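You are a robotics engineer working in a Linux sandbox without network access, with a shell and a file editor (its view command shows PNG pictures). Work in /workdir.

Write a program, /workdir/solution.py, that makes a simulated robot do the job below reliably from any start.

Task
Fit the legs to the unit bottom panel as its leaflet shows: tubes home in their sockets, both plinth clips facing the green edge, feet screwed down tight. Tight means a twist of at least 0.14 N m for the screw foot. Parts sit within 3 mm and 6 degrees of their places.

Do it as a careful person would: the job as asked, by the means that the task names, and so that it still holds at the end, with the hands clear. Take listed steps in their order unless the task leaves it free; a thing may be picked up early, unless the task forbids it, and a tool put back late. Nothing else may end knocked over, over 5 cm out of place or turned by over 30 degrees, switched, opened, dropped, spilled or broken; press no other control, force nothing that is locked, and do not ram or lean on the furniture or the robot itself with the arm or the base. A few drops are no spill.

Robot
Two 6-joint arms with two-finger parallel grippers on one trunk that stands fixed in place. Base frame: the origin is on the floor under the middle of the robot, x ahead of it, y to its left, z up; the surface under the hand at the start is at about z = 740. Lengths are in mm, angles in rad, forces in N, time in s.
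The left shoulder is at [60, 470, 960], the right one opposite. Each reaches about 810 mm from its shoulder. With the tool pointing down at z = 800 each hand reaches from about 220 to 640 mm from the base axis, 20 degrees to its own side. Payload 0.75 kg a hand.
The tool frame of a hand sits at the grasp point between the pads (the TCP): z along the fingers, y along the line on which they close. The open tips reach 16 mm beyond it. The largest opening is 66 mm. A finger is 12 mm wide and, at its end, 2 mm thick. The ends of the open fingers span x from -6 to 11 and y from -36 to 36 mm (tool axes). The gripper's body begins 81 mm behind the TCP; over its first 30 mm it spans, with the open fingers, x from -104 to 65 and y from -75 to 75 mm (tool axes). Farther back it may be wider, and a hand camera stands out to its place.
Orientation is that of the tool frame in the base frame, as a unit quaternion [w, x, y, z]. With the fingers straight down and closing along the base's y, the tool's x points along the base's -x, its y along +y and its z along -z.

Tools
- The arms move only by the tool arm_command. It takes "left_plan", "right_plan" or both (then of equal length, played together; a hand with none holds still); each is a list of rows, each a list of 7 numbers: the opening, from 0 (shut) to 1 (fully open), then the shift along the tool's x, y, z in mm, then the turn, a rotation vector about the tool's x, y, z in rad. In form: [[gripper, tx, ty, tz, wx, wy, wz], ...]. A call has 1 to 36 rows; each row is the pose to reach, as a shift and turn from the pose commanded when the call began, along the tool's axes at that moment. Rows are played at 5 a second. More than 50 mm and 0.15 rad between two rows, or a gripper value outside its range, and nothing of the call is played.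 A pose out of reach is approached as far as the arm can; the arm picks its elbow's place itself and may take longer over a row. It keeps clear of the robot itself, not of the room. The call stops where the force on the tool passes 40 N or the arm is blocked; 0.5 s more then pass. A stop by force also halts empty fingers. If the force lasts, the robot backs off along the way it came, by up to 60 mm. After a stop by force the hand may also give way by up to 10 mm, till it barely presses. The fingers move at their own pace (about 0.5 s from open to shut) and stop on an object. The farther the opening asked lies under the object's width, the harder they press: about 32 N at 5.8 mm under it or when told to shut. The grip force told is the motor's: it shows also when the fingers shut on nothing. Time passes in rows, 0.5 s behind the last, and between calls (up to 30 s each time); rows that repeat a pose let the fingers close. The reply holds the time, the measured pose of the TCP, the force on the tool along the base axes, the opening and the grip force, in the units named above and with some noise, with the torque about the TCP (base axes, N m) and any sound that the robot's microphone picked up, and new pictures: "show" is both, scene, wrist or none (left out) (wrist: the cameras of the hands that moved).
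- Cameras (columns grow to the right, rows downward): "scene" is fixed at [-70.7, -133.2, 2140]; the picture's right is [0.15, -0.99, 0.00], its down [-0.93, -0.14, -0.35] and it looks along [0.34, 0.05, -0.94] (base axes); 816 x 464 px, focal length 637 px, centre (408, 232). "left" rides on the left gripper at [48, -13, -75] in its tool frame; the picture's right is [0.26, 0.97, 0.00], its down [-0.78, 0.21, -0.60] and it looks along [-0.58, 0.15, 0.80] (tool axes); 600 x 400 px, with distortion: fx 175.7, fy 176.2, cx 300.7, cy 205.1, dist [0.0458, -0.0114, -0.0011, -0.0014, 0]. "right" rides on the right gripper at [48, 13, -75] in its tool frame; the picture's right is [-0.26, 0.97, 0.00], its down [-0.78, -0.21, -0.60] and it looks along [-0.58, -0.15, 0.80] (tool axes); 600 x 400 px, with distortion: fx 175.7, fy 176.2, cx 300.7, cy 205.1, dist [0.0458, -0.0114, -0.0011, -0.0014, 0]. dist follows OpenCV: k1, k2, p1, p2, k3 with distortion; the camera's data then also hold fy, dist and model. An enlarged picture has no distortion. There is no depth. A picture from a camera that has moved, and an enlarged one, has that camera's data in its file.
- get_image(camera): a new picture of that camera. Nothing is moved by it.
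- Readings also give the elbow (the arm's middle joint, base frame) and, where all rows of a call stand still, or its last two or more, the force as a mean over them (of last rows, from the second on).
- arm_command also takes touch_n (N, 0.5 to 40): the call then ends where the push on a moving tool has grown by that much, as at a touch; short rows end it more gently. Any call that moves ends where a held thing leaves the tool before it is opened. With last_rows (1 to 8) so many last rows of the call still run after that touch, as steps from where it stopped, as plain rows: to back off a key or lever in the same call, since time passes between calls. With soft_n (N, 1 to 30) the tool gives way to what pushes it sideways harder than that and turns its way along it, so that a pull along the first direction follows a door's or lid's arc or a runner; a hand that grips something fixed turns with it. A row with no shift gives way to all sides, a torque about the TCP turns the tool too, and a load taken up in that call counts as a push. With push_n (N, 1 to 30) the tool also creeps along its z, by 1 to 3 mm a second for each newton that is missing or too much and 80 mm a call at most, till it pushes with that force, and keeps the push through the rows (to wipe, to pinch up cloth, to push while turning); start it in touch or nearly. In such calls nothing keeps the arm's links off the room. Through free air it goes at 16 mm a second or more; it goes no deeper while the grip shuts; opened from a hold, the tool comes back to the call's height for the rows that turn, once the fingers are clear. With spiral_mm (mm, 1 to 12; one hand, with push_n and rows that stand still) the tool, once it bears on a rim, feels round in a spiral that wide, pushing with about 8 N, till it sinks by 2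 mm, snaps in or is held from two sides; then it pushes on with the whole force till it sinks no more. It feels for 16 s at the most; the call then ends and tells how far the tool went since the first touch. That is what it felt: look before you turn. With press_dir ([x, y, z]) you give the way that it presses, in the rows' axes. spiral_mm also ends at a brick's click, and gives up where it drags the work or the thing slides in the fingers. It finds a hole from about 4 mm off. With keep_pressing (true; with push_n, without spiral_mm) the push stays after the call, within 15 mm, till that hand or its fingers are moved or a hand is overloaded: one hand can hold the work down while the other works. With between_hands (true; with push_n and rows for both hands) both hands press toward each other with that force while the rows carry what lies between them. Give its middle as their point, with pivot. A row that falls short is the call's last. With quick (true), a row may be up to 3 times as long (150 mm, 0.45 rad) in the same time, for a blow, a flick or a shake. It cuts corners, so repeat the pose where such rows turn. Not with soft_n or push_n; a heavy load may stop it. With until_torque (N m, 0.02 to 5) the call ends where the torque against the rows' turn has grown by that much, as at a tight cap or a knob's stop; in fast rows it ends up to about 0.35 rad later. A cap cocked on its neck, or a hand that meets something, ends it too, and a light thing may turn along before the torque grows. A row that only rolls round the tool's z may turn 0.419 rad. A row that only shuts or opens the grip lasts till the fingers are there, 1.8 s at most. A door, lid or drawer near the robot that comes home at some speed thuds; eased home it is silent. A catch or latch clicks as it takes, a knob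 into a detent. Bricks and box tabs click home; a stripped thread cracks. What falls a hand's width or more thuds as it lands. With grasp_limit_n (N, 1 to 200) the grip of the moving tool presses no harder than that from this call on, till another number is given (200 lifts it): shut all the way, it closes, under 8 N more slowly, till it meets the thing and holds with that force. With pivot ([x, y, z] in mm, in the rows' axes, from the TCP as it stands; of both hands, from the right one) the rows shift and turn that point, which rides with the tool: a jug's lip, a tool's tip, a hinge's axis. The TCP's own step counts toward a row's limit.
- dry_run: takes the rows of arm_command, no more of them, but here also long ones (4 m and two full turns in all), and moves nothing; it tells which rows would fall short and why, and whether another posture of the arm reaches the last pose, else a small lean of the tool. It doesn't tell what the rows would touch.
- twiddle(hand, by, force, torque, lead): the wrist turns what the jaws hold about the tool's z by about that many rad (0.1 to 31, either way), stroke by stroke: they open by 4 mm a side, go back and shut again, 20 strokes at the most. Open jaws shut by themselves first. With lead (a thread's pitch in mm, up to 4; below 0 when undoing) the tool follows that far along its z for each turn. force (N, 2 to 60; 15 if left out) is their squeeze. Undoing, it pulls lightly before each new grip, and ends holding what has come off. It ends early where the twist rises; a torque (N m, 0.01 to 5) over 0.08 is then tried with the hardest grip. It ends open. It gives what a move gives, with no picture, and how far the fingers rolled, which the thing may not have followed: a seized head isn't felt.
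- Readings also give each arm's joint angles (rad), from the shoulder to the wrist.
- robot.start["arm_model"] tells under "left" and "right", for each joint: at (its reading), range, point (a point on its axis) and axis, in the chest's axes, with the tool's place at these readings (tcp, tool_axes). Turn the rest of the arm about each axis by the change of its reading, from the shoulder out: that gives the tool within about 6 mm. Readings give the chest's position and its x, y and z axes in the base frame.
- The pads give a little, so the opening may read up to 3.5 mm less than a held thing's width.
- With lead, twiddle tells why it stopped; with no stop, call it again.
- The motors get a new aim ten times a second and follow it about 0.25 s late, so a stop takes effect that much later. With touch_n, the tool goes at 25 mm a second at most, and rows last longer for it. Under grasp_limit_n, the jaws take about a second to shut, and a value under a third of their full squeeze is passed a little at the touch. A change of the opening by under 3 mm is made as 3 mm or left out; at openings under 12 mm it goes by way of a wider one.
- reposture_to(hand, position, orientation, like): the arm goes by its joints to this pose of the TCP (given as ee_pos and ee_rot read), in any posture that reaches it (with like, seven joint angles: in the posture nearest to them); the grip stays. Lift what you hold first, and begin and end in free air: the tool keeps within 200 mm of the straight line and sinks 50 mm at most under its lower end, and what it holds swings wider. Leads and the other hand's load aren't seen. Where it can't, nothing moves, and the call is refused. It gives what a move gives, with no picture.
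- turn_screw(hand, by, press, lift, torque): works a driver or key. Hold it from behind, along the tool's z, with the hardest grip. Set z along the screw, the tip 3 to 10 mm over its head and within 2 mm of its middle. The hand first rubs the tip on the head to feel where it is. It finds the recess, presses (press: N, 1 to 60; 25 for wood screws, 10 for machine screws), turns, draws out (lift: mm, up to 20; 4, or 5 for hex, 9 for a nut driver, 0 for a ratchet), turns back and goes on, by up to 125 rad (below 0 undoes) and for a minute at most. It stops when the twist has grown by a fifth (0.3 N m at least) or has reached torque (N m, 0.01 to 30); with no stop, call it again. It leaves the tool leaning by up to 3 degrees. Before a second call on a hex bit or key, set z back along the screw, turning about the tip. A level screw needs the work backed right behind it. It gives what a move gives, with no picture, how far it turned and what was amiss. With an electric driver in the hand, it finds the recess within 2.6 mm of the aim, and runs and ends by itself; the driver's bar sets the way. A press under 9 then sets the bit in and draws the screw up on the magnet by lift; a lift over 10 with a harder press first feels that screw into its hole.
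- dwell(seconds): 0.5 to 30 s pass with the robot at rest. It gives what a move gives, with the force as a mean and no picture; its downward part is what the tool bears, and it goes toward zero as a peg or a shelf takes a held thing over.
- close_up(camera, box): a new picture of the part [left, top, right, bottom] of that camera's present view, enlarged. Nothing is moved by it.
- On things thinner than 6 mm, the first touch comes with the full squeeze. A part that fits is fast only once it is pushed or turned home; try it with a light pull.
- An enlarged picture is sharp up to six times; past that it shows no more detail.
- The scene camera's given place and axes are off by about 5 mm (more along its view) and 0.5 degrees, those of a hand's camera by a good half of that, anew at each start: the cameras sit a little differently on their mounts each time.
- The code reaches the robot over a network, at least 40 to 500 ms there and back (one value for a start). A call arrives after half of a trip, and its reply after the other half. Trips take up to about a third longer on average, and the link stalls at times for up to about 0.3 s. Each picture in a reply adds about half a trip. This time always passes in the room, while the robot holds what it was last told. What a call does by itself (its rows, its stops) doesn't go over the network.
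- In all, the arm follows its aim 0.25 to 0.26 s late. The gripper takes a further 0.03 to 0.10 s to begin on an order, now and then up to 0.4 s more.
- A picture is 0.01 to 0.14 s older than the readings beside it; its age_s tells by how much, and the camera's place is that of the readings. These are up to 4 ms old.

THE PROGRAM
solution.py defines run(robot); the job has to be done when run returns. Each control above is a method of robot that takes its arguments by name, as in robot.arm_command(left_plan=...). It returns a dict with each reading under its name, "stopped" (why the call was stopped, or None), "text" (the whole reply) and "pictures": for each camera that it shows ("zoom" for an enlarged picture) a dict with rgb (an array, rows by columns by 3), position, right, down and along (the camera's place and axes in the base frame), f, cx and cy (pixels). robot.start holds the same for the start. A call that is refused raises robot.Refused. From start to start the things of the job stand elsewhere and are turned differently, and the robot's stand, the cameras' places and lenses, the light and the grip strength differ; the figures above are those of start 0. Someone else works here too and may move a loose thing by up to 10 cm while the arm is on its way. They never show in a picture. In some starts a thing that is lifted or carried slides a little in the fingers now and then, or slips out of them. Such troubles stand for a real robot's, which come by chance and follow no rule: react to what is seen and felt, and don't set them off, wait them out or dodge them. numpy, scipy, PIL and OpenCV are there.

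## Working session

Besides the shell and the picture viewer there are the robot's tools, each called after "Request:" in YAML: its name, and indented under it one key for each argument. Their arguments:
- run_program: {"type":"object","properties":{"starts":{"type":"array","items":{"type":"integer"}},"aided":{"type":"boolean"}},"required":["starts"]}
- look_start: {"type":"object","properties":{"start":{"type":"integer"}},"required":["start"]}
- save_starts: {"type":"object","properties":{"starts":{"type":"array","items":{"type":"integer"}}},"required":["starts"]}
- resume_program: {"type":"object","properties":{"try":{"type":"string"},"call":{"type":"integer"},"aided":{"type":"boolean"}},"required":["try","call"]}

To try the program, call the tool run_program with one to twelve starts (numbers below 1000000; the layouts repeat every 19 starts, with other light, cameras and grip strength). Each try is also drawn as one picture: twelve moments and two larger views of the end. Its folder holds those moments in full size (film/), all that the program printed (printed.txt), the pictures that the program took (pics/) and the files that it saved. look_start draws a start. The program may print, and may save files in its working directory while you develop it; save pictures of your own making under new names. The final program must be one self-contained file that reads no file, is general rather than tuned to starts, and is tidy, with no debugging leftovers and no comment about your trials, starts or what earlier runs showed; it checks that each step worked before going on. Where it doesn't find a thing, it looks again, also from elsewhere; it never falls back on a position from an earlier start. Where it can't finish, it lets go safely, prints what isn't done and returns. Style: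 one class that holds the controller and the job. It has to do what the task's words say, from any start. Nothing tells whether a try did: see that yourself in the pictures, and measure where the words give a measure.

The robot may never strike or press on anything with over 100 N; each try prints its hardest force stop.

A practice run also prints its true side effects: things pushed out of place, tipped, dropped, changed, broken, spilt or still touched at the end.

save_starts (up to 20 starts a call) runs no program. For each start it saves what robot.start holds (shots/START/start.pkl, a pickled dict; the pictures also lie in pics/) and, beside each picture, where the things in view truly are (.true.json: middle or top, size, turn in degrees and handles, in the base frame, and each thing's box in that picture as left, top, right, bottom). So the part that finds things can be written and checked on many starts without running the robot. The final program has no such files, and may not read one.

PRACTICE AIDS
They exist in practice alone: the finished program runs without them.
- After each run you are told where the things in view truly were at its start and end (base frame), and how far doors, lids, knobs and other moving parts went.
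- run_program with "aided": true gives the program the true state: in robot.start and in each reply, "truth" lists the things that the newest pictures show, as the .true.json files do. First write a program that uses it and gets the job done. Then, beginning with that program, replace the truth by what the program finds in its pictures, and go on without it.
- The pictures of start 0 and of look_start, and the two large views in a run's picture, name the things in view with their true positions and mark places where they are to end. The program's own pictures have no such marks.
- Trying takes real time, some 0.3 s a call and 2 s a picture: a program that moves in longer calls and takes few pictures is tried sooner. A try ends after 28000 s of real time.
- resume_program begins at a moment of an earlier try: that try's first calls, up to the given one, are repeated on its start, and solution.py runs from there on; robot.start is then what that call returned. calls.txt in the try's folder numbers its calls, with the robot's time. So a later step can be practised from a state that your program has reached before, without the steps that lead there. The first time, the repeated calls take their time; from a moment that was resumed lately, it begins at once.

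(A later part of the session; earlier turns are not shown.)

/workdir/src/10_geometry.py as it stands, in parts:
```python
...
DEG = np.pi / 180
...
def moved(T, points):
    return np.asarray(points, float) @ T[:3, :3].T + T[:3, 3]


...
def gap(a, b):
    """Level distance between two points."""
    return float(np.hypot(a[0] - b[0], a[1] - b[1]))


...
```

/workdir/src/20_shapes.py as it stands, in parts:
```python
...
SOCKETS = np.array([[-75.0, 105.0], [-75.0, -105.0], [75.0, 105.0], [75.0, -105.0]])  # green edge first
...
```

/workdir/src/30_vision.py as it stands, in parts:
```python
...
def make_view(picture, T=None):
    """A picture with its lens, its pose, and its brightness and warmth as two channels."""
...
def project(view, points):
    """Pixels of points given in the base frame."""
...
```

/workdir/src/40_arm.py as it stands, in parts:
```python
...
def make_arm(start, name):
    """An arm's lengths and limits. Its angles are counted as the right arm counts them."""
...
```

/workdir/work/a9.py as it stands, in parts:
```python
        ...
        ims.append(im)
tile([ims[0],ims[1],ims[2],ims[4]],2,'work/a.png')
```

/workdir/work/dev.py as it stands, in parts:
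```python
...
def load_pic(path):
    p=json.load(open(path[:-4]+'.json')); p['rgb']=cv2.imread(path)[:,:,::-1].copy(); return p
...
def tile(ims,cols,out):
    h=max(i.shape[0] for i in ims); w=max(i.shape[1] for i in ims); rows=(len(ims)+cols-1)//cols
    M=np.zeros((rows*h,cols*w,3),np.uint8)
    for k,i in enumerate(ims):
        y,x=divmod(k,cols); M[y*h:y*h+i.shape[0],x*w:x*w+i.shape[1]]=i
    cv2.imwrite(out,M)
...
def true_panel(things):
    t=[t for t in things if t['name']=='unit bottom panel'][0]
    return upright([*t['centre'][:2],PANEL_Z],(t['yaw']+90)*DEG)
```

View /workdir/start0/pics/000_scene.png

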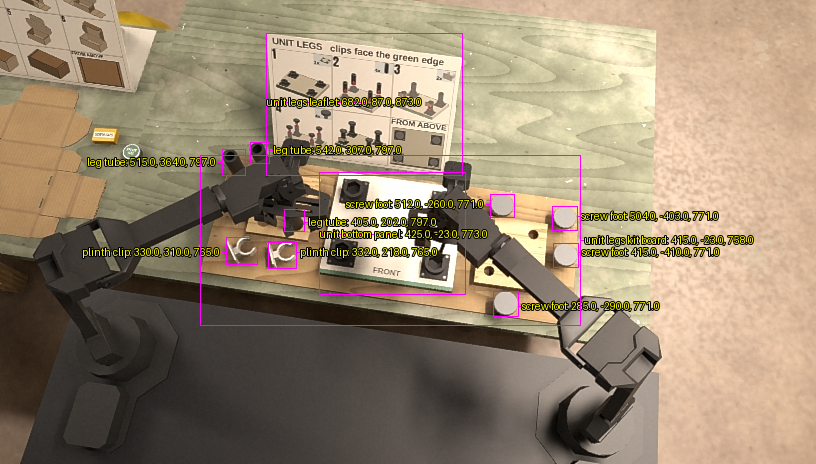

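```bash
cd /workdir; ls shots/0 shots/0/pics runs/006_start0 runs/006_start0/film; python3 -c "
import json
d=json.load(open('shots/0/pics/000_scene.true.json'))
print(type(d))
for t in (d if isinstance(d,list) else d['things']): print(t)
"; cat runs/006_start0/log.txt | head -70
```

```text
runs/006_start0:
calls.txt
film
film.png
log.pkl
log.txt
pics
printed.txt
solution.py

runs/006_start0/film:
00_0s.png
01_5s.png
02_11s.png
03_18s.png
04_25s.png
05_30s.png
06_44s.png
07_51s.png
08_56s.png
09_61s.png
10_68s.png
11_71s.png

shots/0:
pics
start.pkl

shots/0/pics:
000_left.json
000_left.png
000_left.true.json
000_right.json
000_right.png
000_right.true.json
000_scene.json
000_scene.png
000_scene.true.json
<class 'dict'>
{'name': 'unit bottom panel', 'centre': [425.0, -23.0, 773.0], 'size': [300.0, 251.0, 48.0], 'yaw': -90.0, 'tilt': 0, 'foot_top_z': [749.0, 797.0], 'box': [319, 172, 465, 294]}
{'name': 'leg tube', 'centre': [542.0, 307.0, 797.0], 'size': [34.0, 34.0, 96.0], 'yaw': 64.0, 'tilt': 0, 'foot_top_z': [749.0, 845.0], 'box': [250, 142, 269, 163]}
{'name': 'leg tube', 'centre': [405.0, 202.0, 797.0], 'size': [34.0, 34.0, 96.0], 'yaw': -90.0, 'tilt': 0, 'foot_top_z': [749.0, 845.0], 'box': [284, 209, 304, 231]}
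{'name': 'leg tube', 'centre': [409.0, 335.0, 797.0], 'size': [34.0, 34.0, 96.0], 'yaw': -166.0, 'tilt': 0, 'foot_top_z': [749.0, 845.0]}
{'name': 'leg tube', 'centre': [515.0, 364.0, 797.0], 'size': [34.0, 34.0, 96.0], 'yaw': 95.0, 'tilt': 0, 'foot_top_z': [749.0, 845.0], 'box': [222, 149, 245, 175]}
{'name': 'plinth clip', 'centre': [330.0, 310.0, 765.0], 'size': [52.0, 50.0, 32.0], 'yaw': -143.0, 'tilt': 0, 'foot_top_z': [749.0, 781.0], 'box': [226, 237, 257, 264]}
{'name': 'plinth clip', 'centre': [332.0, 218.0, 765.0], 'size': [52.0, 50.0, 32.0], 'yaw': -155.0, 'tilt': 0, 'foot_top_z': [749.0, 781.0], 'box': [268, 242, 296, 268]}
{'name': 'screw foot', 'centre': [285.0, -290.0, 771.0], 'size': [52.0, 52.0, 44.0], 'yaw': 4.0, 'tilt': 0, 'foot_top_z': [749.0, 793.0], 'box': [493, 291, 518, 316]}
{'name': 'screw foot', 'centre': [415.0, -410.0, 771.0], 'size': [52.0, 52.0, 44.0], 'yaw': -111.0, 'tilt': 0, 'foot_top_z': [749.0, 793.0], 'box': [553, 243, 578, 267]}
{'name': 'screw foot', 'centre': [512.0, -260.0, 771.0], 'size': [52.0, 52.0, 44.0], 'yaw': 7.0, 'tilt': 0, 'foot_top_z': [749.0, 793.0], 'box': [490, 194, 514, 217]}
{'name': 'screw foot', 'centre': [504.0, -403.0, 771.0], 'size': [52.0, 52.0, 44.0], 'yaw': 79.0, 'tilt': 0, 'foot_top_z': [749.0, 793.0], 'box': [552, 206, 577, 230]}
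{'name': 'unit legs kit board', 'centre': [415.0, -23.0, 758.0], 'size': [840.0, 300.0, 37.0], 'yaw': -90.0, 'tilt': 0, 'foot_top_z': [740.0, 777.0], 'box': [200, 155, 580, 325]}
{'name': 'unit legs leaflet', 'centre': [682.0, 87.0, 873.0], 'size': [420.0, 193.0, 265.0], 'yaw': -90.0, 'tilt': 0, 'foot_top_z': [740.0, 1005.0], 'box': [266, 33, 462, 175]}
post 1 t 1.9 miss None lag [ 5. 16. -2.  0.  5.  3.] way [0. 0. 0. 0. 0. 0.] tau [ 3.   4.3 -0.  -0. ] F [ 3.8 -0.5  2. ] [ 0.1  0.4 -0.5]
post 2 t 3.4 miss None lag [-4.  9.  2. -2. -2. -6.] way [0. 0. 0. 0. 0. 0.] tau [ 8.1  4.1 -0.  -0.2] F [-0.9  0.3  1.5] [-0.4 -0.8  0.9]
time_s: 3.4
left_ee_pos: [328.2, 171.7, 962.8]
left_ee_rot: [-0.092, 0.475, 0.874, 0.048]
left_force: [-0.9, 0.3, 1.5]
left_wrist_torque: [-0.04, -0.08, 0.09]
left_opening: 66.0
left_finger_force: 0.0
move 3 t 4.2 miss [-1.5  0.3 -7. ] lag [-6. 31. -1. -4.  1. -9.] way [ 1. -1.  1.  1. -1.  1.] tau [ 8.   4.1 -0.  -0.2] F [ 4.3 -6.4 -0.7] [-0.1  0.2  0.9]
  sight True 0.32 [ 6.1 -3.1  0.3  1.1  1.7 -0.1] [416.2 -25.5 767. ]
  settle 5 t 5.5 miss [-0.9  1.5 -0. ] lag [-6. 28. 17. -2.  3. -2.] way [ 1. -1. -1.  1. -1.  1.] tau [ 7.9  4.2 -0.  -0.1] F [-0.3 -0.5 -2.6] [0.3 0.9 0.5]
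  settle 6 t 6.3 miss [ 0.3 -0.5  1.3] lag [-5. 11. 16.  1.  1.  4.] way [ 1.  1. -1. -1. -1. -1.] tau [ 7.9  4.2 -0.  -0.1] F [-3.9  3.5 -2.5] [-0.3  0.3 -1. ]
  settle 7 t 7.1 miss [-0.8  0.2  1.1] lag [ 1. 10.  1.  1.  0.  4.] way [-1.  1.  1. -1.  1. -1.] tau [ 7.9  4.2 -0.  -0.1] F [-0.5  1.4  0.6] [-0.7  0.2 -0.3]
  settle 8 t 7.9 miss [ 0.3 -1.   0.5] lag [1. 9. 0. 1. 3. 4.] way [-1.  1.  1. -1. -1. -1.] tau [ 8.   4.2 -0.  -0.1] F [-0.2 -0.5  1.8] [ 0.7 -0.1 -0.6]
  ok 9 t 8.7 miss [-0.5 -0.2 -0.5] lag [ 1. 11. -0.  1. -1.  4.] way [-1.  1.  1. -1.  1. -1.] tau [ 8.   4.2 -0.  -0.1] F [-1.5  1.5  0. ] [-0.5 -0.3 -0.3]
move 10 t 10.3 miss [-1.4  2.3 -4.1] lag [-4.  6. 17.  4.  4. -3.] way [ 1.  1. -1. -1. -1.  1.] tau [ 9.9  4.2 -0.   0. ] F [-6.   5.3 -0.4] [0.7 0.2 0.8]
  sight True 0.29 [ 0.6 -0.5 -0.5  0.1  0.2 -0.7] [418.2 -25.2 767. ]
  settle 12 t 11.5 miss [ 1.5 -0.9  1. ] lag [-3. 24.  7.  2.  9. -3.] way [ 1. -1. -1. -1. -1.  1.] tau [ 9.9  4.3 -0.   0. ] F [-3.3  2.8 -2.2] [-0.2 -0.7  0.6]
  settle 13 t 12.3 miss [ 0.3 -0.2 -1.9] lag [ 5. 28. -7.  0.  6. -1.] way [-1. -1.  1. -1. -1.  1.] tau [ 9.9  4.3 -0.   0. ] F [ 3.2 -3.7 -0.2] [-0.5 -0.3  0.9]
  settle 14 t 13.1 miss [-0.3  1.8 -3.3] lag [ 6. 33. -2. -3.  1. -1.] way [-1. -1.  1.  1.  1.  1.] tau [ 9.9  4.3 -0.   0. ] F [ 6.1 -5.6 -0.6] [-0.6  0.1  0.9]
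  settle 15 t 13.9 miss [ 0.6  1.7 -0.6] lag [ 7. 31. 15.  2. -1. -1.] way [-1. -1. -1.  1.  1.  1.] tau [ 9.9  4.3 -0.   0. ] F [ 2.7 -2.3 -1.8] [0.2 0.8 0. ]
  settle 16 t 14.7 miss [-0.6  0.5 -0.2] lag [ 8. 15. 19.  4. -2.  1.] way [-1.  1. -1. -1.  1.  1.] tau [ 9.9  4.3 -0.   0. ] F [-3.7  3.6 -1.9] [ 0.  -0.8  0.3]
move 17 t 17.9 miss [-0.9  3.7 -5.8] lag [ 7.  8. 19. -2. -4.  8.] way [-1.   1.  -1.   0.8  1.  -1. ] tau [10.   4.2 -0.   0. ] F [-3.6  5.4  0.1] [ 0.2  0.2 -0.7]
  sight True 0.31 [-0.  -0.1  0.2 -0.   0.   0.6] [418.2 -27.  767. ]
  settle 19 t 19.1 miss [-0.8  0.5 -2.5] lag [ 5. 29. 17. -0.  1.  4.] way [-1.  -1.  -1.   0.8  1.  -1. ] tau [10.   4.3 -0.   0. ] F [-1.4  2.4 -1.9] [-0.2  0.3 -0.7]
  settle 20 t 19.9 miss [-0.5 -1.5 -1.7] lag [-4. 34.  1.  3.  6.  4.] way [ 1. -1.  1. -1. -1. -1.] tau [10.   4.3 -0.   0. ] F [ 3.8 -4.2 -1.6] [ 0.7  0.2 -1. ]
  settle 21 t 20.7 miss [-1.  -0.9 -1.1] lag [-6. 34.  4.  3. -6. -7.] way [ 1. -1.  1. -1.  1.  1.] tau [10.   4.3 -0.   0. ] F [ 5.1 -7.4 -1.3] [0.8 0.2 0.8]
  settle 22 t 21.5 miss [-1.1  1.   1. ] lag [-5. 32. 16.  0.  3. -2.] way [ 1. -1. -1. -1.  1.  1.] tau [10.   4.3 -0.   0. ] F [ 1.2 -1.5 -2.2] [ 0.8 -0.1  0.6]
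  settle 23 t 22.3 miss [ 1.8 -0.4  1. ] lag [ 2. 16.  2. -1.  5. -0.] way [-1.  1.  1.  1. -1.  1.] tau [10.   4.3 -0.   0. ] F [0.3 0.1 0.9] [0.2 0.6 0.3]
move 24 t 24.5 miss [-2.4  3.1 -7. ] lag [ -5.   7.   3.  10.   7. -18.] way [ 1.  1.  1. -1. -1.  1.] tau [10.3  4.5 -0.1  0.6] F [-0.4 -1.1  2.1] [0.3 0.5 0.2]
  sight True 0.04 [-1.4  0.1 -0.8  0.  -0.  -0.2] [418.2 -27.4 767. ]
  settle 26 t 25.5 miss [-1.2  0.1 -3.5] lag [-5. 26. 18.  2.  6. -4.] way [ 1. -1. -1. -1. -1.  1.] tau [10.3  4.6 -0.1  0.6] F [-3.3  1.9 -1.8] [1.2 0.8 0.6]
  settle 27 t 26.3 miss [-0.   0.9 -1.3] lag [-4. 28. 14. -8. 12. 13.] way [ 1. -1. -1.  1.  1. -1.] tau [10.3  4.6 -0.1  0.6] F [-1.   1.3 -2.4] [-0.4 -0.8 -0.6]
  settle 28 t 27.1 miss [ 1.3 -0.5 -1.1] lag [ 3. 32.  2. -4.  7.  6.] way [-1. -1.  1.  1. -1. -1.] tau [10.3  4.6 -0.1  0.6] F [ 5.3 -6.7 -1.2] [1.  0.4 0.1]
  settle 29 t 27.9 miss [-0.6  1.  -2.7] lag [ 4. 34. 17. -6.  3.  0.] way [-1. -1. -1. -1.  1.  1.] tau [10.3  4.6 -0.1  0.6] F [ 0.1 -0.9 -4. ] [-0.5 -0.1  0.2]
  settle 30 t 28.7 miss [ 0.6 -0.4 -0.2] lag [  5.  37.  13. -16.  11.  16.] way [-1. -1. -1.  1. -1. -1.] tau [10.3  4.6 -0.1  0.6] F [ 0.1 -0.3 -3. ] [-0.5  0.2  0. ]
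move 31 t 30.5 miss [-2.8  3.1 -7.7] lag [ -6.   7.  23.  13.  -8. -14.] way [ 1.  1. -1. -1.  1.  1.] tau [10.8  4.4  0.3  0.2] F [-6.7  4.6  1.5] [ 0.1 -0.6  0.2]
  sight True 0.03 [-0.7 -0.4 -0.4  0.1 -0.1 -0. ] [418.2 -26.9 767. ]
  settle 33 t 31.4 miss [-1.3 -0.4  0.2] lag [-5. 22. 20.  8.  1. -6.] way [ 1. -1. -1. -1.  1.  1.] tau [10.8  4.5  0.3  0.2] F [-3.   1.5 -1. ] [ 0.1 -0.4  0.3]
  settle 34 t 32.2 miss [0.8 0.2 0. ] lag [-5. 24.  3.  7.  9.  3.] way [ 1. -1.  1.  1. -1. -1.] tau [10.8  4.5  0.3  0.3] F [-1.5  1.2  0. ] [ 0.   0.4 -1.1]
  settle 35 t 33.0 miss [ 1.8 -1.2  1.3] lag [ 3. 26.  0.  2.  4.  3.] way [-1. -1.  1. -1. -1. -1.] tau [10.9  4.5  0.3  0.3] F [ 3.8 -3.2 -0.2] [ 1.   0.8 -0.3]
  settle 36 t 33.8 miss [-0.3  1.8 -3.1] lag [ 4. 27.  6. -0. -4.  1.] way [-1. -1.  1.  1.  1. -1.] tau [10.8  4.5  0.3  0.2] F [ 6.  -4.2 -0.3] [-0.2 -0.4  0.6]
  settle 37 t 34.7 miss [-1.   1.1 -1.6] lag [ 5. 28. 20.  4.  2.  4.] way [-1. -1. -1. -1.  1. -1.] tau [10.8  4.5  0.3  0.2] F [-1.2  1.7 -0.9] [-0.3 -1.   0.5]
move 38 t 37.5 miss [-2.6  3.6 -7.9] lag [  5.   4.  30.  -6. -11.   5.] way [-1.  1. -1.  1.  1. -1.] tau [11.1  4.5 -0.4  0.2] F [-4.4  8.2  0.5] [ 0.   0.3 -0.2]
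  sight True 0.04 [-0.2  0.1 -0.1  0.  -0.1  0.1] [417.6 -26.6 767. ]
  settle 40 t 38.5 miss [ 0.7  0.2 -0.6] lag [ 6. 10. 21. -8. -3.  5.] way [-1.  1. -1.  1.  1. -1.] tau [11.2  4.6 -0.4  0.2] F [-3.8  7.9  0. ] [ 0.   0.1 -0.4]
  settle 41 t 39.3 miss [ 0.6 -1.6 -1.1] lag [  7.  30.  -0. -12.   2.   5.] way [-1. -1.  1.  1. -1. -1.] tau [11.2  4.6 -0.4  0.2] F [ 4.2 -7.  -0.9] [0.3 0.2 0.9]
  settle 42 t 40.1 miss [-0.4  1.8 -4.8] lag [ 6. 37.  4. -6. -1.  2.] way [-1. -1.  1.  1.  1. -1.] tau [11.1  4.5 -0.4  0.2] F [ 5.5 -8.3 -1.3] [-0.4  0.4 -0.6]
  settle 43 t 40.9 miss [-1.5 -0.3 -2.1] lag [-2. 38. 20. -4.  3. -5.] way [ 1. -1. -1. -1. -1.  1.] tau [11.1  4.5 -0.4  0.2] F [-0.3  0.2 -2.9] [0.5 0.  0.6]
  ok 44 t 41.7 miss [-0.1  0.3  1.2] lag [-4. 37. 18. -4.  4. -3.] way [ 1. -1. -1.  1.  1.  1.] tau [11.1  4.6 -0.4  0.2] F [-0.2  0.8 -2.8] [-1.   0.5  0.2]
move 45 t 43.9 miss [ 0.   5.3 -4.2] lag [ 7. 22.  1.  6. -3.  0.] way [ 1. -1.  1. -1.  1.  1.] tau [ 5.6  4.2 -0.   0. ] F [ 4.4 -3.4  0.2] [-0.1 -0.7  0.4]
  sight True 0.04 [-1.8 -0.5 -0.9  0.  -0.2 -0.1] [418.3 -27.6 767. ]
  settle 47 t 44.9 miss [-1.7 -0.3  0.1] lag [12. 17. 19.  2.  2. 16.] way [-1. -1. -1. -1. -1. -1.] tau [ 5.5  4.2 -0.   0. ] F [ 1.1 -0.1 -1.6] [ 0.3  0.8 -0.5]
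  settle 48 t 45.8 miss [-1.2  0.4 -0.2] lag [ 4. -0. 23. -2. -4. 13.] way [ 1.  1. -1.  1.  1. -1.] tau [ 5.5  4.2 -0.   0. ] F [-4.2  3.3 -1.7] [-0.6 -0.4 -0.9]
  settle 49 t 46.5 miss [-0.8  0.2 -0.2] lag [ 3.  1. 22. -2.  1. 11.] way [ 1.  1. -1.  1.  1. -1.] tau [ 5.5  4.2 -0.   0. ] F [-3.9  2.1 -0.9] [ 0.2  0.9 -0.8]
  settle 50 t 47.3 miss [ 1.4 -1.1 -0. ] lag [ 1. 16.  8.  0.  0.  0.] way [ 1. -1.  1.  1. -1.  1.] tau [ 5.5  4.2 -0.   0. ] F [ 2.  -2.2 -1. ] [0.8 0.3 0.5]
  settle 51 t 48.2 miss [-2.  -0.2  0.1] lag [-1. 17.  7.  2.  2.  0.] way [ 1. -1.  1. -1.  1.  1.] tau [ 5.5  4.2 -0.   0. ] F [ 0.7 -2.  -0.4] [ 0.  -0.4  0.1]
press 10 54 t 53.0 miss [ 0.  -0.8 -5.2] lag [-1. -5.  2. -5.  7. 10.] way [-0.2  1.  -0.1  1.  -1.  -1. ] tau [10.8  4.  -0.1  0.5] F [-4.2  8.2 11.6] [ 1.4  0.2 -0.2]
press 20 55 t 54.0 miss [ 2.6 -4.7 -5.3] lag [ -1. -17.  -1.   8.   0.  -2.] way [-0.2  1.  -0.1  1.  -1.  -1. ] tau [10.9  4.  -0.1  0.5] F [-4.1  7.3 16.1] [1.2 0.1 0. ]
press 30 56 t 55.0 miss [ 5.  -8.8 -5.6] lag [ -1. -29.  -7.  -2.  -3.   7.] way [-0.2  1.  -0.1  1.  -1.  -1. ] tau [11.   4.  -0.1  0.4] F [-6.3  9.  21.7] [1.6 0.5 0.1]
press 40 57 t 56.0 miss [  7.5 -12.7  -5.9] lag [ -1. -41. -12. -12.  -6.  20.] way [-0.2  1.  -0.1  1.  -1.  -1. ] tau [11.   4.1 -0.1  0.4] F [-7.6 11.3 27.4] [ 1.6  0.1 -0.2]
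   #58 STOPPED stopped in row 2 (left hand): the force on the tool passed its limit at 40 N (the readings are from after the stop); the commanded pose is now the measured one
press 55 58 t 57.1 miss [  9.4 -16.3  -5.1] lag [ 0. 13.  0.  0. -0. -0.] way [-0.2  1.  -0.1  1.  -1.  -1. ] tau [11.1  4.1 -0.1  0.4] F [ 0.2 -2.3 -0.3] [-0.1 -0.4  0.2]
up 59 t 58.3 miss [-3.8  2.7 -5.5] lag [ -6.  18.  30.   4. -14.  -7.] way [ 1. -1. -1. -1.  1.  1.] tau [10.4  4.5 -0.1  0.5] F [ 0.  -0.6 -3.2] [-0.4  0.   0.1]
press 10 62 t 62.4 miss [-1.5  1.5 -8.2] lag [ 5. -7.  9. -2. -2. 10.] way [-1.  1.  1. -1. -1. -1.] tau [11.3  4.1 -0.   0. ] F [ 1.2 -0.5  6.2] [ 0.8  0.9 -0.6]
press 20 63 t 63.3 miss [-1.3  1.3 -8.4] lag [  5. -24.   7.  -2.  15.  11.] way [-1.  1.  1. -1. -1. -1.] tau [11.3  4.1 -0.   0. ] F [-6.5 12.1 16.2] [ 1.5  0.9 -0.7]
press 30 64 t 64.3 miss [-1.1  1.2 -8.6] lag [  5. -41.   5.  -2.  34.  11.] way [-1.  1.  1. -1. -1. -1.] tau [11.3  4.1 -0.   0. ] F [-10.9  17.1  27. ] [ 4.6  2.9 -0.8]
   #65 STOPPED stopped in row 2 (left hand): the force on the tool passed its limit at 40 N (the readings are from after the stop); the commanded pose is now the measured one
press 40 65 t 65.4 miss [-1.4  1.5 -8.2] lag [ 0. 14.  0.  0.  0.  0.] way [-1.  1.  1. -1. -1. -1.] tau [11.3  4.1 -0.   0. ] F [-2.6  2.7  0.7] [ 0.3 -0.2  0.2]
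```

```bash
cd /workdir; cat > work/b1.py <<'EOF'
exec(open('/workdir/work/dev.py').read())
def things(s):
    out={}
    for c in ('scene','left','right'):
        for t in json.load(open(f'/workdir/shots/{s}/pics/000_{c}.true.json'))['things']:
            out[(t['name'],tuple(t['centre']))]=t
    return list(out.values())
if __name__=='__main__':
  for s in range(19):
    th=things(s); P=true_panel(th); S=moved(P,np.c_[SOCKETS,np.zeros(4)])
    print(s,P[:2,3],'L',[int(gap(p,(60,470))) for p in S],'R',[int(gap(p,(60,-470))) for p in S])
    for n in ('leg tube','plinth clip','screw foot'):
        print('     ',n,[(*map(int,t['centre']),t.get('tilt')) for t in th if t['name']==n])
  st=pickle.load(open('shots/0/start.pkl','rb')); print(make_arm(st,'left').limits/DEG, make_arm(st,'right').limits/DEG)
  print([t for t in things(13) if 'clip' in t['name']]); print([t for t in things(7) if 'tube' in t['name']])
EOF
python3 work/b1.py
```

```text
0 [425. -23.] L [484, 664, 586, 742] R [623, 448, 705, 557]
      leg tube [(542, 307, 797, 0), (405, 202, 797, 0), (409, 335, 797, 0), (515, 364, 797, 0)]
      plinth clip [(330, 310, 765, 0), (332, 218, 765, 0)]
      screw foot [(285, -290, 771, 0), (415, -410, 771, 0), (512, -260, 771, 0), (504, -403, 771, 0)]
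1 [404. 145.] L [347, 507, 473, 600] R [768, 576, 833, 660]
      leg tube [(305, 421, 797, 0), (521, 530, 797, 0), (250, 385, 797, 0), (608, 464, 757, 90)]
      plinth clip [(348, 544, 765, 0), (425, 515, 765, 0)]
      screw foot [(293, -246, 771, 0), (441, -249, 771, 0), (261, -77, 771, 0), (525, -118, 771, 0)]
2 [423. 142.] L [364, 520, 491, 615] R [772, 583, 840, 669]
      leg tube [(357, 519, 797, 0), (402, 366, 797, 0), (540, 460, 797, 0), (487, 367, 797, 0)]
      plinth clip [(519, 537, 765, 0), (324, 451, 765, 0)]
      screw foot [(389, -269, 771, 0), (309, -129, 772, 5), (507, -175, 771, 0), (310, -257, 771, 0)]
3 [430.  -5.] L [473, 648, 580, 730] R [643, 465, 723, 570]
      leg tube [(293, 369, 797, 0), (413, 220, 797, 0), (356, 291, 797, 0)]
      plinth clip [(371, 391, 765, 0), (287, 197, 765, 0)]
      screw foot [(320, -401, 771, 0), (533, -232, 771, 0), (392, -362, 772, 6), (528, -362, 771, 0)]
4 [380.  24.] L [677, 528, 597, 420] R [547, 717, 460, 652]
      leg tube [(437, 220, 797, 0), (511, 246, 797, 0), (522, 362, 797, 0), (249, 375, 797, 0)]
      plinth clip [(428, 429, 765, 0), (295, 305, 765, 0)]
      screw foot [(316, -173, 773, 0), (301, -315, 771, 0), (500, -254, 771, 0), (390, -306, 772, 5)]
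5 [354.  45.] L [387, 573, 488, 645] R [657, 464, 721, 551]
      leg tube [(228, 424, 797, 0), (586, 299, 757, 90), (291, 419, 797, 0), (420, 270, 797, 0)]
      plinth clip [(260, 313, 765, 0), (399, 417, 765, 0)]
      screw foot [(482, -214, 771, 0), (250, -315, 772, 5), (285, -179, 773, 0), (399, -362, 771, 0)]
6 [498.  26.] L [496, 658, 614, 751] R [702, 533, 790, 645]
      leg tube [(562, 250, 797, 0), (616, 332, 797, 0), (440, 407, 797, 0), (343, 404, 797, 0)]
      plinth clip [(354, 336, 765, 0), (384, 246, 765, 0)]
      screw foot [(594, -269, 771, 0), (443, -378, 771, 0), (593, -183, 771, 0), (355, -345, 771, 0)]
7 [492.  32.] L [488, 647, 608, 742] R [706, 533, 791, 641]
      leg tube [(544, 429, 797, 0), (714, 309, 757, 90), (714, 363, 757, 90), (563, 255, 797, 0)]
      plinth clip [(375, 437, 765, 0), (356, 272, 765, 0)]
      screw foot [(610, -252, 771, 0), (384, -324, 772, 5), (517, -194, 773, 0), (536, -335, 771, 1)]
8 [440.   6.] L [470, 647, 577, 728] R [654, 480, 737, 589]
      leg tube [(326, 392, 797, 0), (561, 375, 797, 0), (653, 325, 757, 90), (466, 376, 797, 0)]
      plinth clip [(306, 304, 765, 0), (340, 215, 765, 0)]
      screw foot [(549, -225, 771, 0), (436, -372, 771, 0), (534, -341, 771, 0), (299, -330, 771, 0)]
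9 [490.  17.] L [496, 663, 611, 752] R [688, 521, 777, 635]
      leg tube [(363, 339, 797, 0), (587, 382, 797, 0), (451, 404, 797, 0), (699, 275, 757, 90)]
      plinth clip [(375, 425, 765, 0), (342, 225, 765, 0)]
      screw foot [(378, -269, 771, 3), (610, -352, 771, 0), (489, -368, 771, 0), (572, -262, 772, 5)]
10 [496. -43.] L [545, 713, 656, 801] R [645, 483, 737, 601]
      leg tube [(389, 252, 797, 0), (349, 166, 797, 0), (520, 334, 797, 0), (450, 357, 797, 0)]
      plinth clip [(382, 368, 765, 0), (600, 317, 765, 0)]
      screw foot [(352, -403, 771, 0), (350, -270, 771, 0), (453, -437, 771, 0), (606, -358, 771, 0)]
11 [499. -36.] L [541, 709, 654, 798] R [652, 490, 745, 608]
      leg tube [(535, 326, 797, 0), (641, 289, 797, 0), (358, 365, 797, 0), (427, 372, 797, 0)]
      plinth clip [(365, 292, 765, 0), (376, 175, 765, 0)]
      screw foot [(369, -277, 771, 0), (355, -362, 771, 0), (572, -247, 772, 5), (589, -410, 771, 0)]
12 [404. -55.] L [498, 685, 593, 756] R [585, 410, 667, 521]
      leg tube [(531, 291, 797, 0), (286, 151, 797, 0), (616, 233, 757, 90), (301, 236, 797, 0)]
      plinth clip [(263, 340, 765, 0), (451, 350, 765, 0)]
      screw foot [(335, -280, 773, 0), (349, -411, 772, 3), (435, -280, 773, 0), (534, -345, 771, 0)]
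13 [397. 113.] L [363, 529, 485, 618] R [738, 545, 801, 628]
      leg tube [(271, 507, 797, 0), (254, 344, 797, 0), (388, 494, 797, 0), (452, 480, 797, 0)]
      plinth clip [(582, 402, 765, 90), (312, 427, 765, 0)]
      screw foot [(371, -278, 771, 0), (259, -260, 771, 0), (503, -139, 771, 0), (274, -144, 771, 2)]
14 [371.  75.] L [515, 627, 381, 522] R [512, 629, 651, 747]
      leg tube [(358, 243, 797, 0), (508, 377, 797, 0), (375, 438, 797, 0), (294, 398, 797, 0)]
      plinth clip [(278, 316, 765, 0), (277, 472, 765, 0)]
      screw foot [(502, -245, 771, 0), (419, -324, 771, 0), (281, -263, 772, 5), (488, -141, 771, 0)]
15 [483.  99.] L [437, 591, 562, 689] R [756, 580, 837, 682]
      leg tube [(555, 470, 797, 0), (599, 285, 797, 0), (475, 469, 797, 0), (546, 325, 797, 0)]
      plinth clip [(363, 495, 765, 0), (347, 354, 765, 0)]
      screw foot [(347, -232, 771, 0), (472, -291, 771, 0), (568, -97, 771, 0), (559, -216, 773, 2)]
16 [492.  84.] L [454, 604, 581, 705] R [751, 573, 831, 674]
      leg tube [(409, 369, 797, 0), (475, 309, 797, 0), (362, 459, 797, 0), (435, 435, 797, 0)]
      plinth clip [(549, 477, 765, 0), (380, 306, 765, 0)]
      screw foot [(420, -140, 773, 0), (346, -159, 771, 0), (595, -232, 771, 0), (349, -301, 771, 0)]
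17 [495.  48.] L [479, 640, 598, 733] R [717, 548, 804, 658]
      leg tube [(620, 375, 797, 0), (336, 234, 797, 0), (547, 406, 797, 0), (411, 238, 797, 0)]
      plinth clip [(365, 314, 765, 0), (358, 443, 765, 0)]
      screw foot [(376, -201, 771, 0), (568, -316, 771, 0), (584, -235, 771, 0), (397, -346, 771, 0)]
18 [486.  97.] L [442, 590, 570, 692] R [760, 580, 838, 679]
      leg tube [(609, 281, 797, 0), (373, 456, 797, 0), (562, 455, 797, 0), (453, 460, 797, 0)]
      plinth clip [(625, 439, 765, 0), (352, 379, 765, 0)]
      screw foot [(411, -126, 773, 0), (336, -225, 771, 0), (511, -128, 773, 0), (588, -168, 771, 0)]
[[-175.  175.]
 [-104.   70.]
 [   2.  178.]
 [-175.  175.]
 [-105.  126.]
 [-175.  175.]] [[-175.  175.]
 [-104.   70.]
 [   2.  178.]
 [-175.  175.]
 [-105.  126.]
 [-175.  175.]]
[{'name': 'plinth clip', 'centre': [582.0, 402.0, 765.0], 'size': [52.0, 50.0, 32.0], 'yaw': 94.0, 'tilt': 90, 'foot_top_z': [740.0, 790.0]}, {'name': 'plinth clip', 'centre': [312.0, 427.0, 765.0], 'size': [52.0, 50.0, 32.0], 'yaw': 149.0, 'tilt': 0, 'foot_top_z': [749.0, 781.0], 'box': [611, 38, 619, 53]}]
[{'name': 'leg tube', 'centre': [544.0, 429.0, 797.0], 'size': [34.0, 34.0, 96.0], 'yaw': 92.0, 'tilt': 0, 'foot_top_z': [749.0, 845.0]}, {'name': 'leg tube', 'centre': [714.0, 309.0, 757.0], 'size': [34.0, 34.0, 96.0], 'yaw': 91.0, 'tilt': 90, 'foot_top_z': [738.0, 776.0], 'box': [473, 226, 497, 239]}, {'name': 'leg tube', 'centre': [714.0, 363.0, 757.0], 'size': [34.0, 34.0, 96.0], 'yaw': 79.0, 'tilt': 90, 'foot_top_z': [739.0, 775.0], 'box': [494, 226, 516, 236]}, {'name': 'leg tube', 'centre': [563.0, 255.0, 797.0], 'size': [34.0, 34.0, 96.0], 'yaw': -91.0, 'tilt': 0, 'foot_top_z': [749.0, 845.0]}]
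```

```bash
cd /workdir; cat > work/b2.py <<'EOF'
exec(open('/workdir/work/b1.py').read().split("if __name__")[0])
ims=[]
for s in (1,5,7,8,9,12,13):
  for t in things(s):
    if t.get('tilt',0)>40:
        print(s,t)
        for c in ('scene','left'):
            v=make_view(load_pic(f'shots/{s}/pics/000_{c}.png')); u=project(v,np.array(t['centre']))
            h=40 if c=='scene' else 40
            im=cv2.getRectSubPix((v.rgb[:,:,::-1]**0.7*255).astype(np.uint8),(2*h,2*h),tuple(map(float,u)))
            im=cv2.resize(im,None,fx=4,fy=4,interpolation=cv2.INTER_CUBIC)
            for d,col in (((40,0,0),(0,0,255)),((0,40,0),(0,255,0))):
                w=(project(v,np.array(t['centre'])+d)-u)*4+4*h
                cv2.line(im,(4*h,4*h),tuple(map(int,w)),col,1)
            cv2.putText(im,f'{s} {c}',(3,15),0,0.5,(0,255,255))
            ims.append(im)
tile(ims,4,'work/a.png')
EOF
python3 work/b2.py
```

```text
1 {'name': 'leg tube', 'centre': [608.0, 464.0, 757.0], 'size': [34.0, 34.0, 96.0], 'yaw': -88.0, 'tilt': 90, 'foot_top_z': [737.0, 777.0]}
5 {'name': 'leg tube', 'centre': [586.0, 299.0, 757.0], 'size': [34.0, 34.0, 96.0], 'yaw': -93.0, 'tilt': 90, 'foot_top_z': [735.0, 779.0]}
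7 {'name': 'leg tube', 'centre': [714.0, 309.0, 757.0], 'size': [34.0, 34.0, 96.0], 'yaw': 91.0, 'tilt': 90, 'foot_top_z': [738.0, 776.0], 'box': [473, 226, 497, 239]}
7 {'name': 'leg tube', 'centre': [714.0, 363.0, 757.0], 'size': [34.0, 34.0, 96.0], 'yaw': 79.0, 'tilt': 90, 'foot_top_z': [739.0, 775.0], 'box': [494, 226, 516, 236]}
8 {'name': 'leg tube', 'centre': [653.0, 325.0, 757.0], 'size': [34.0, 34.0, 96.0], 'yaw': -83.0, 'tilt': 90, 'foot_top_z': [733.0, 780.0], 'box': [538, 220, 572, 237]}
9 {'name': 'leg tube', 'centre': [699.0, 275.0, 757.0], 'size': [34.0, 34.0, 96.0], 'yaw': -81.0, 'tilt': 90, 'foot_top_z': [737.0, 777.0], 'box': [486, 220, 511, 239]}
12 {'name': 'leg tube', 'centre': [616.0, 233.0, 757.0], 'size': [34.0, 34.0, 96.0], 'yaw': -72.0, 'tilt': 90, 'foot_top_z': [737.0, 777.0]}
13 {'name': 'plinth clip', 'centre': [582.0, 402.0, 765.0], 'size': [52.0, 50.0, 32.0], 'yaw': 94.0, 'tilt': 90, 'foot_top_z': [740.0, 790.0]}
```

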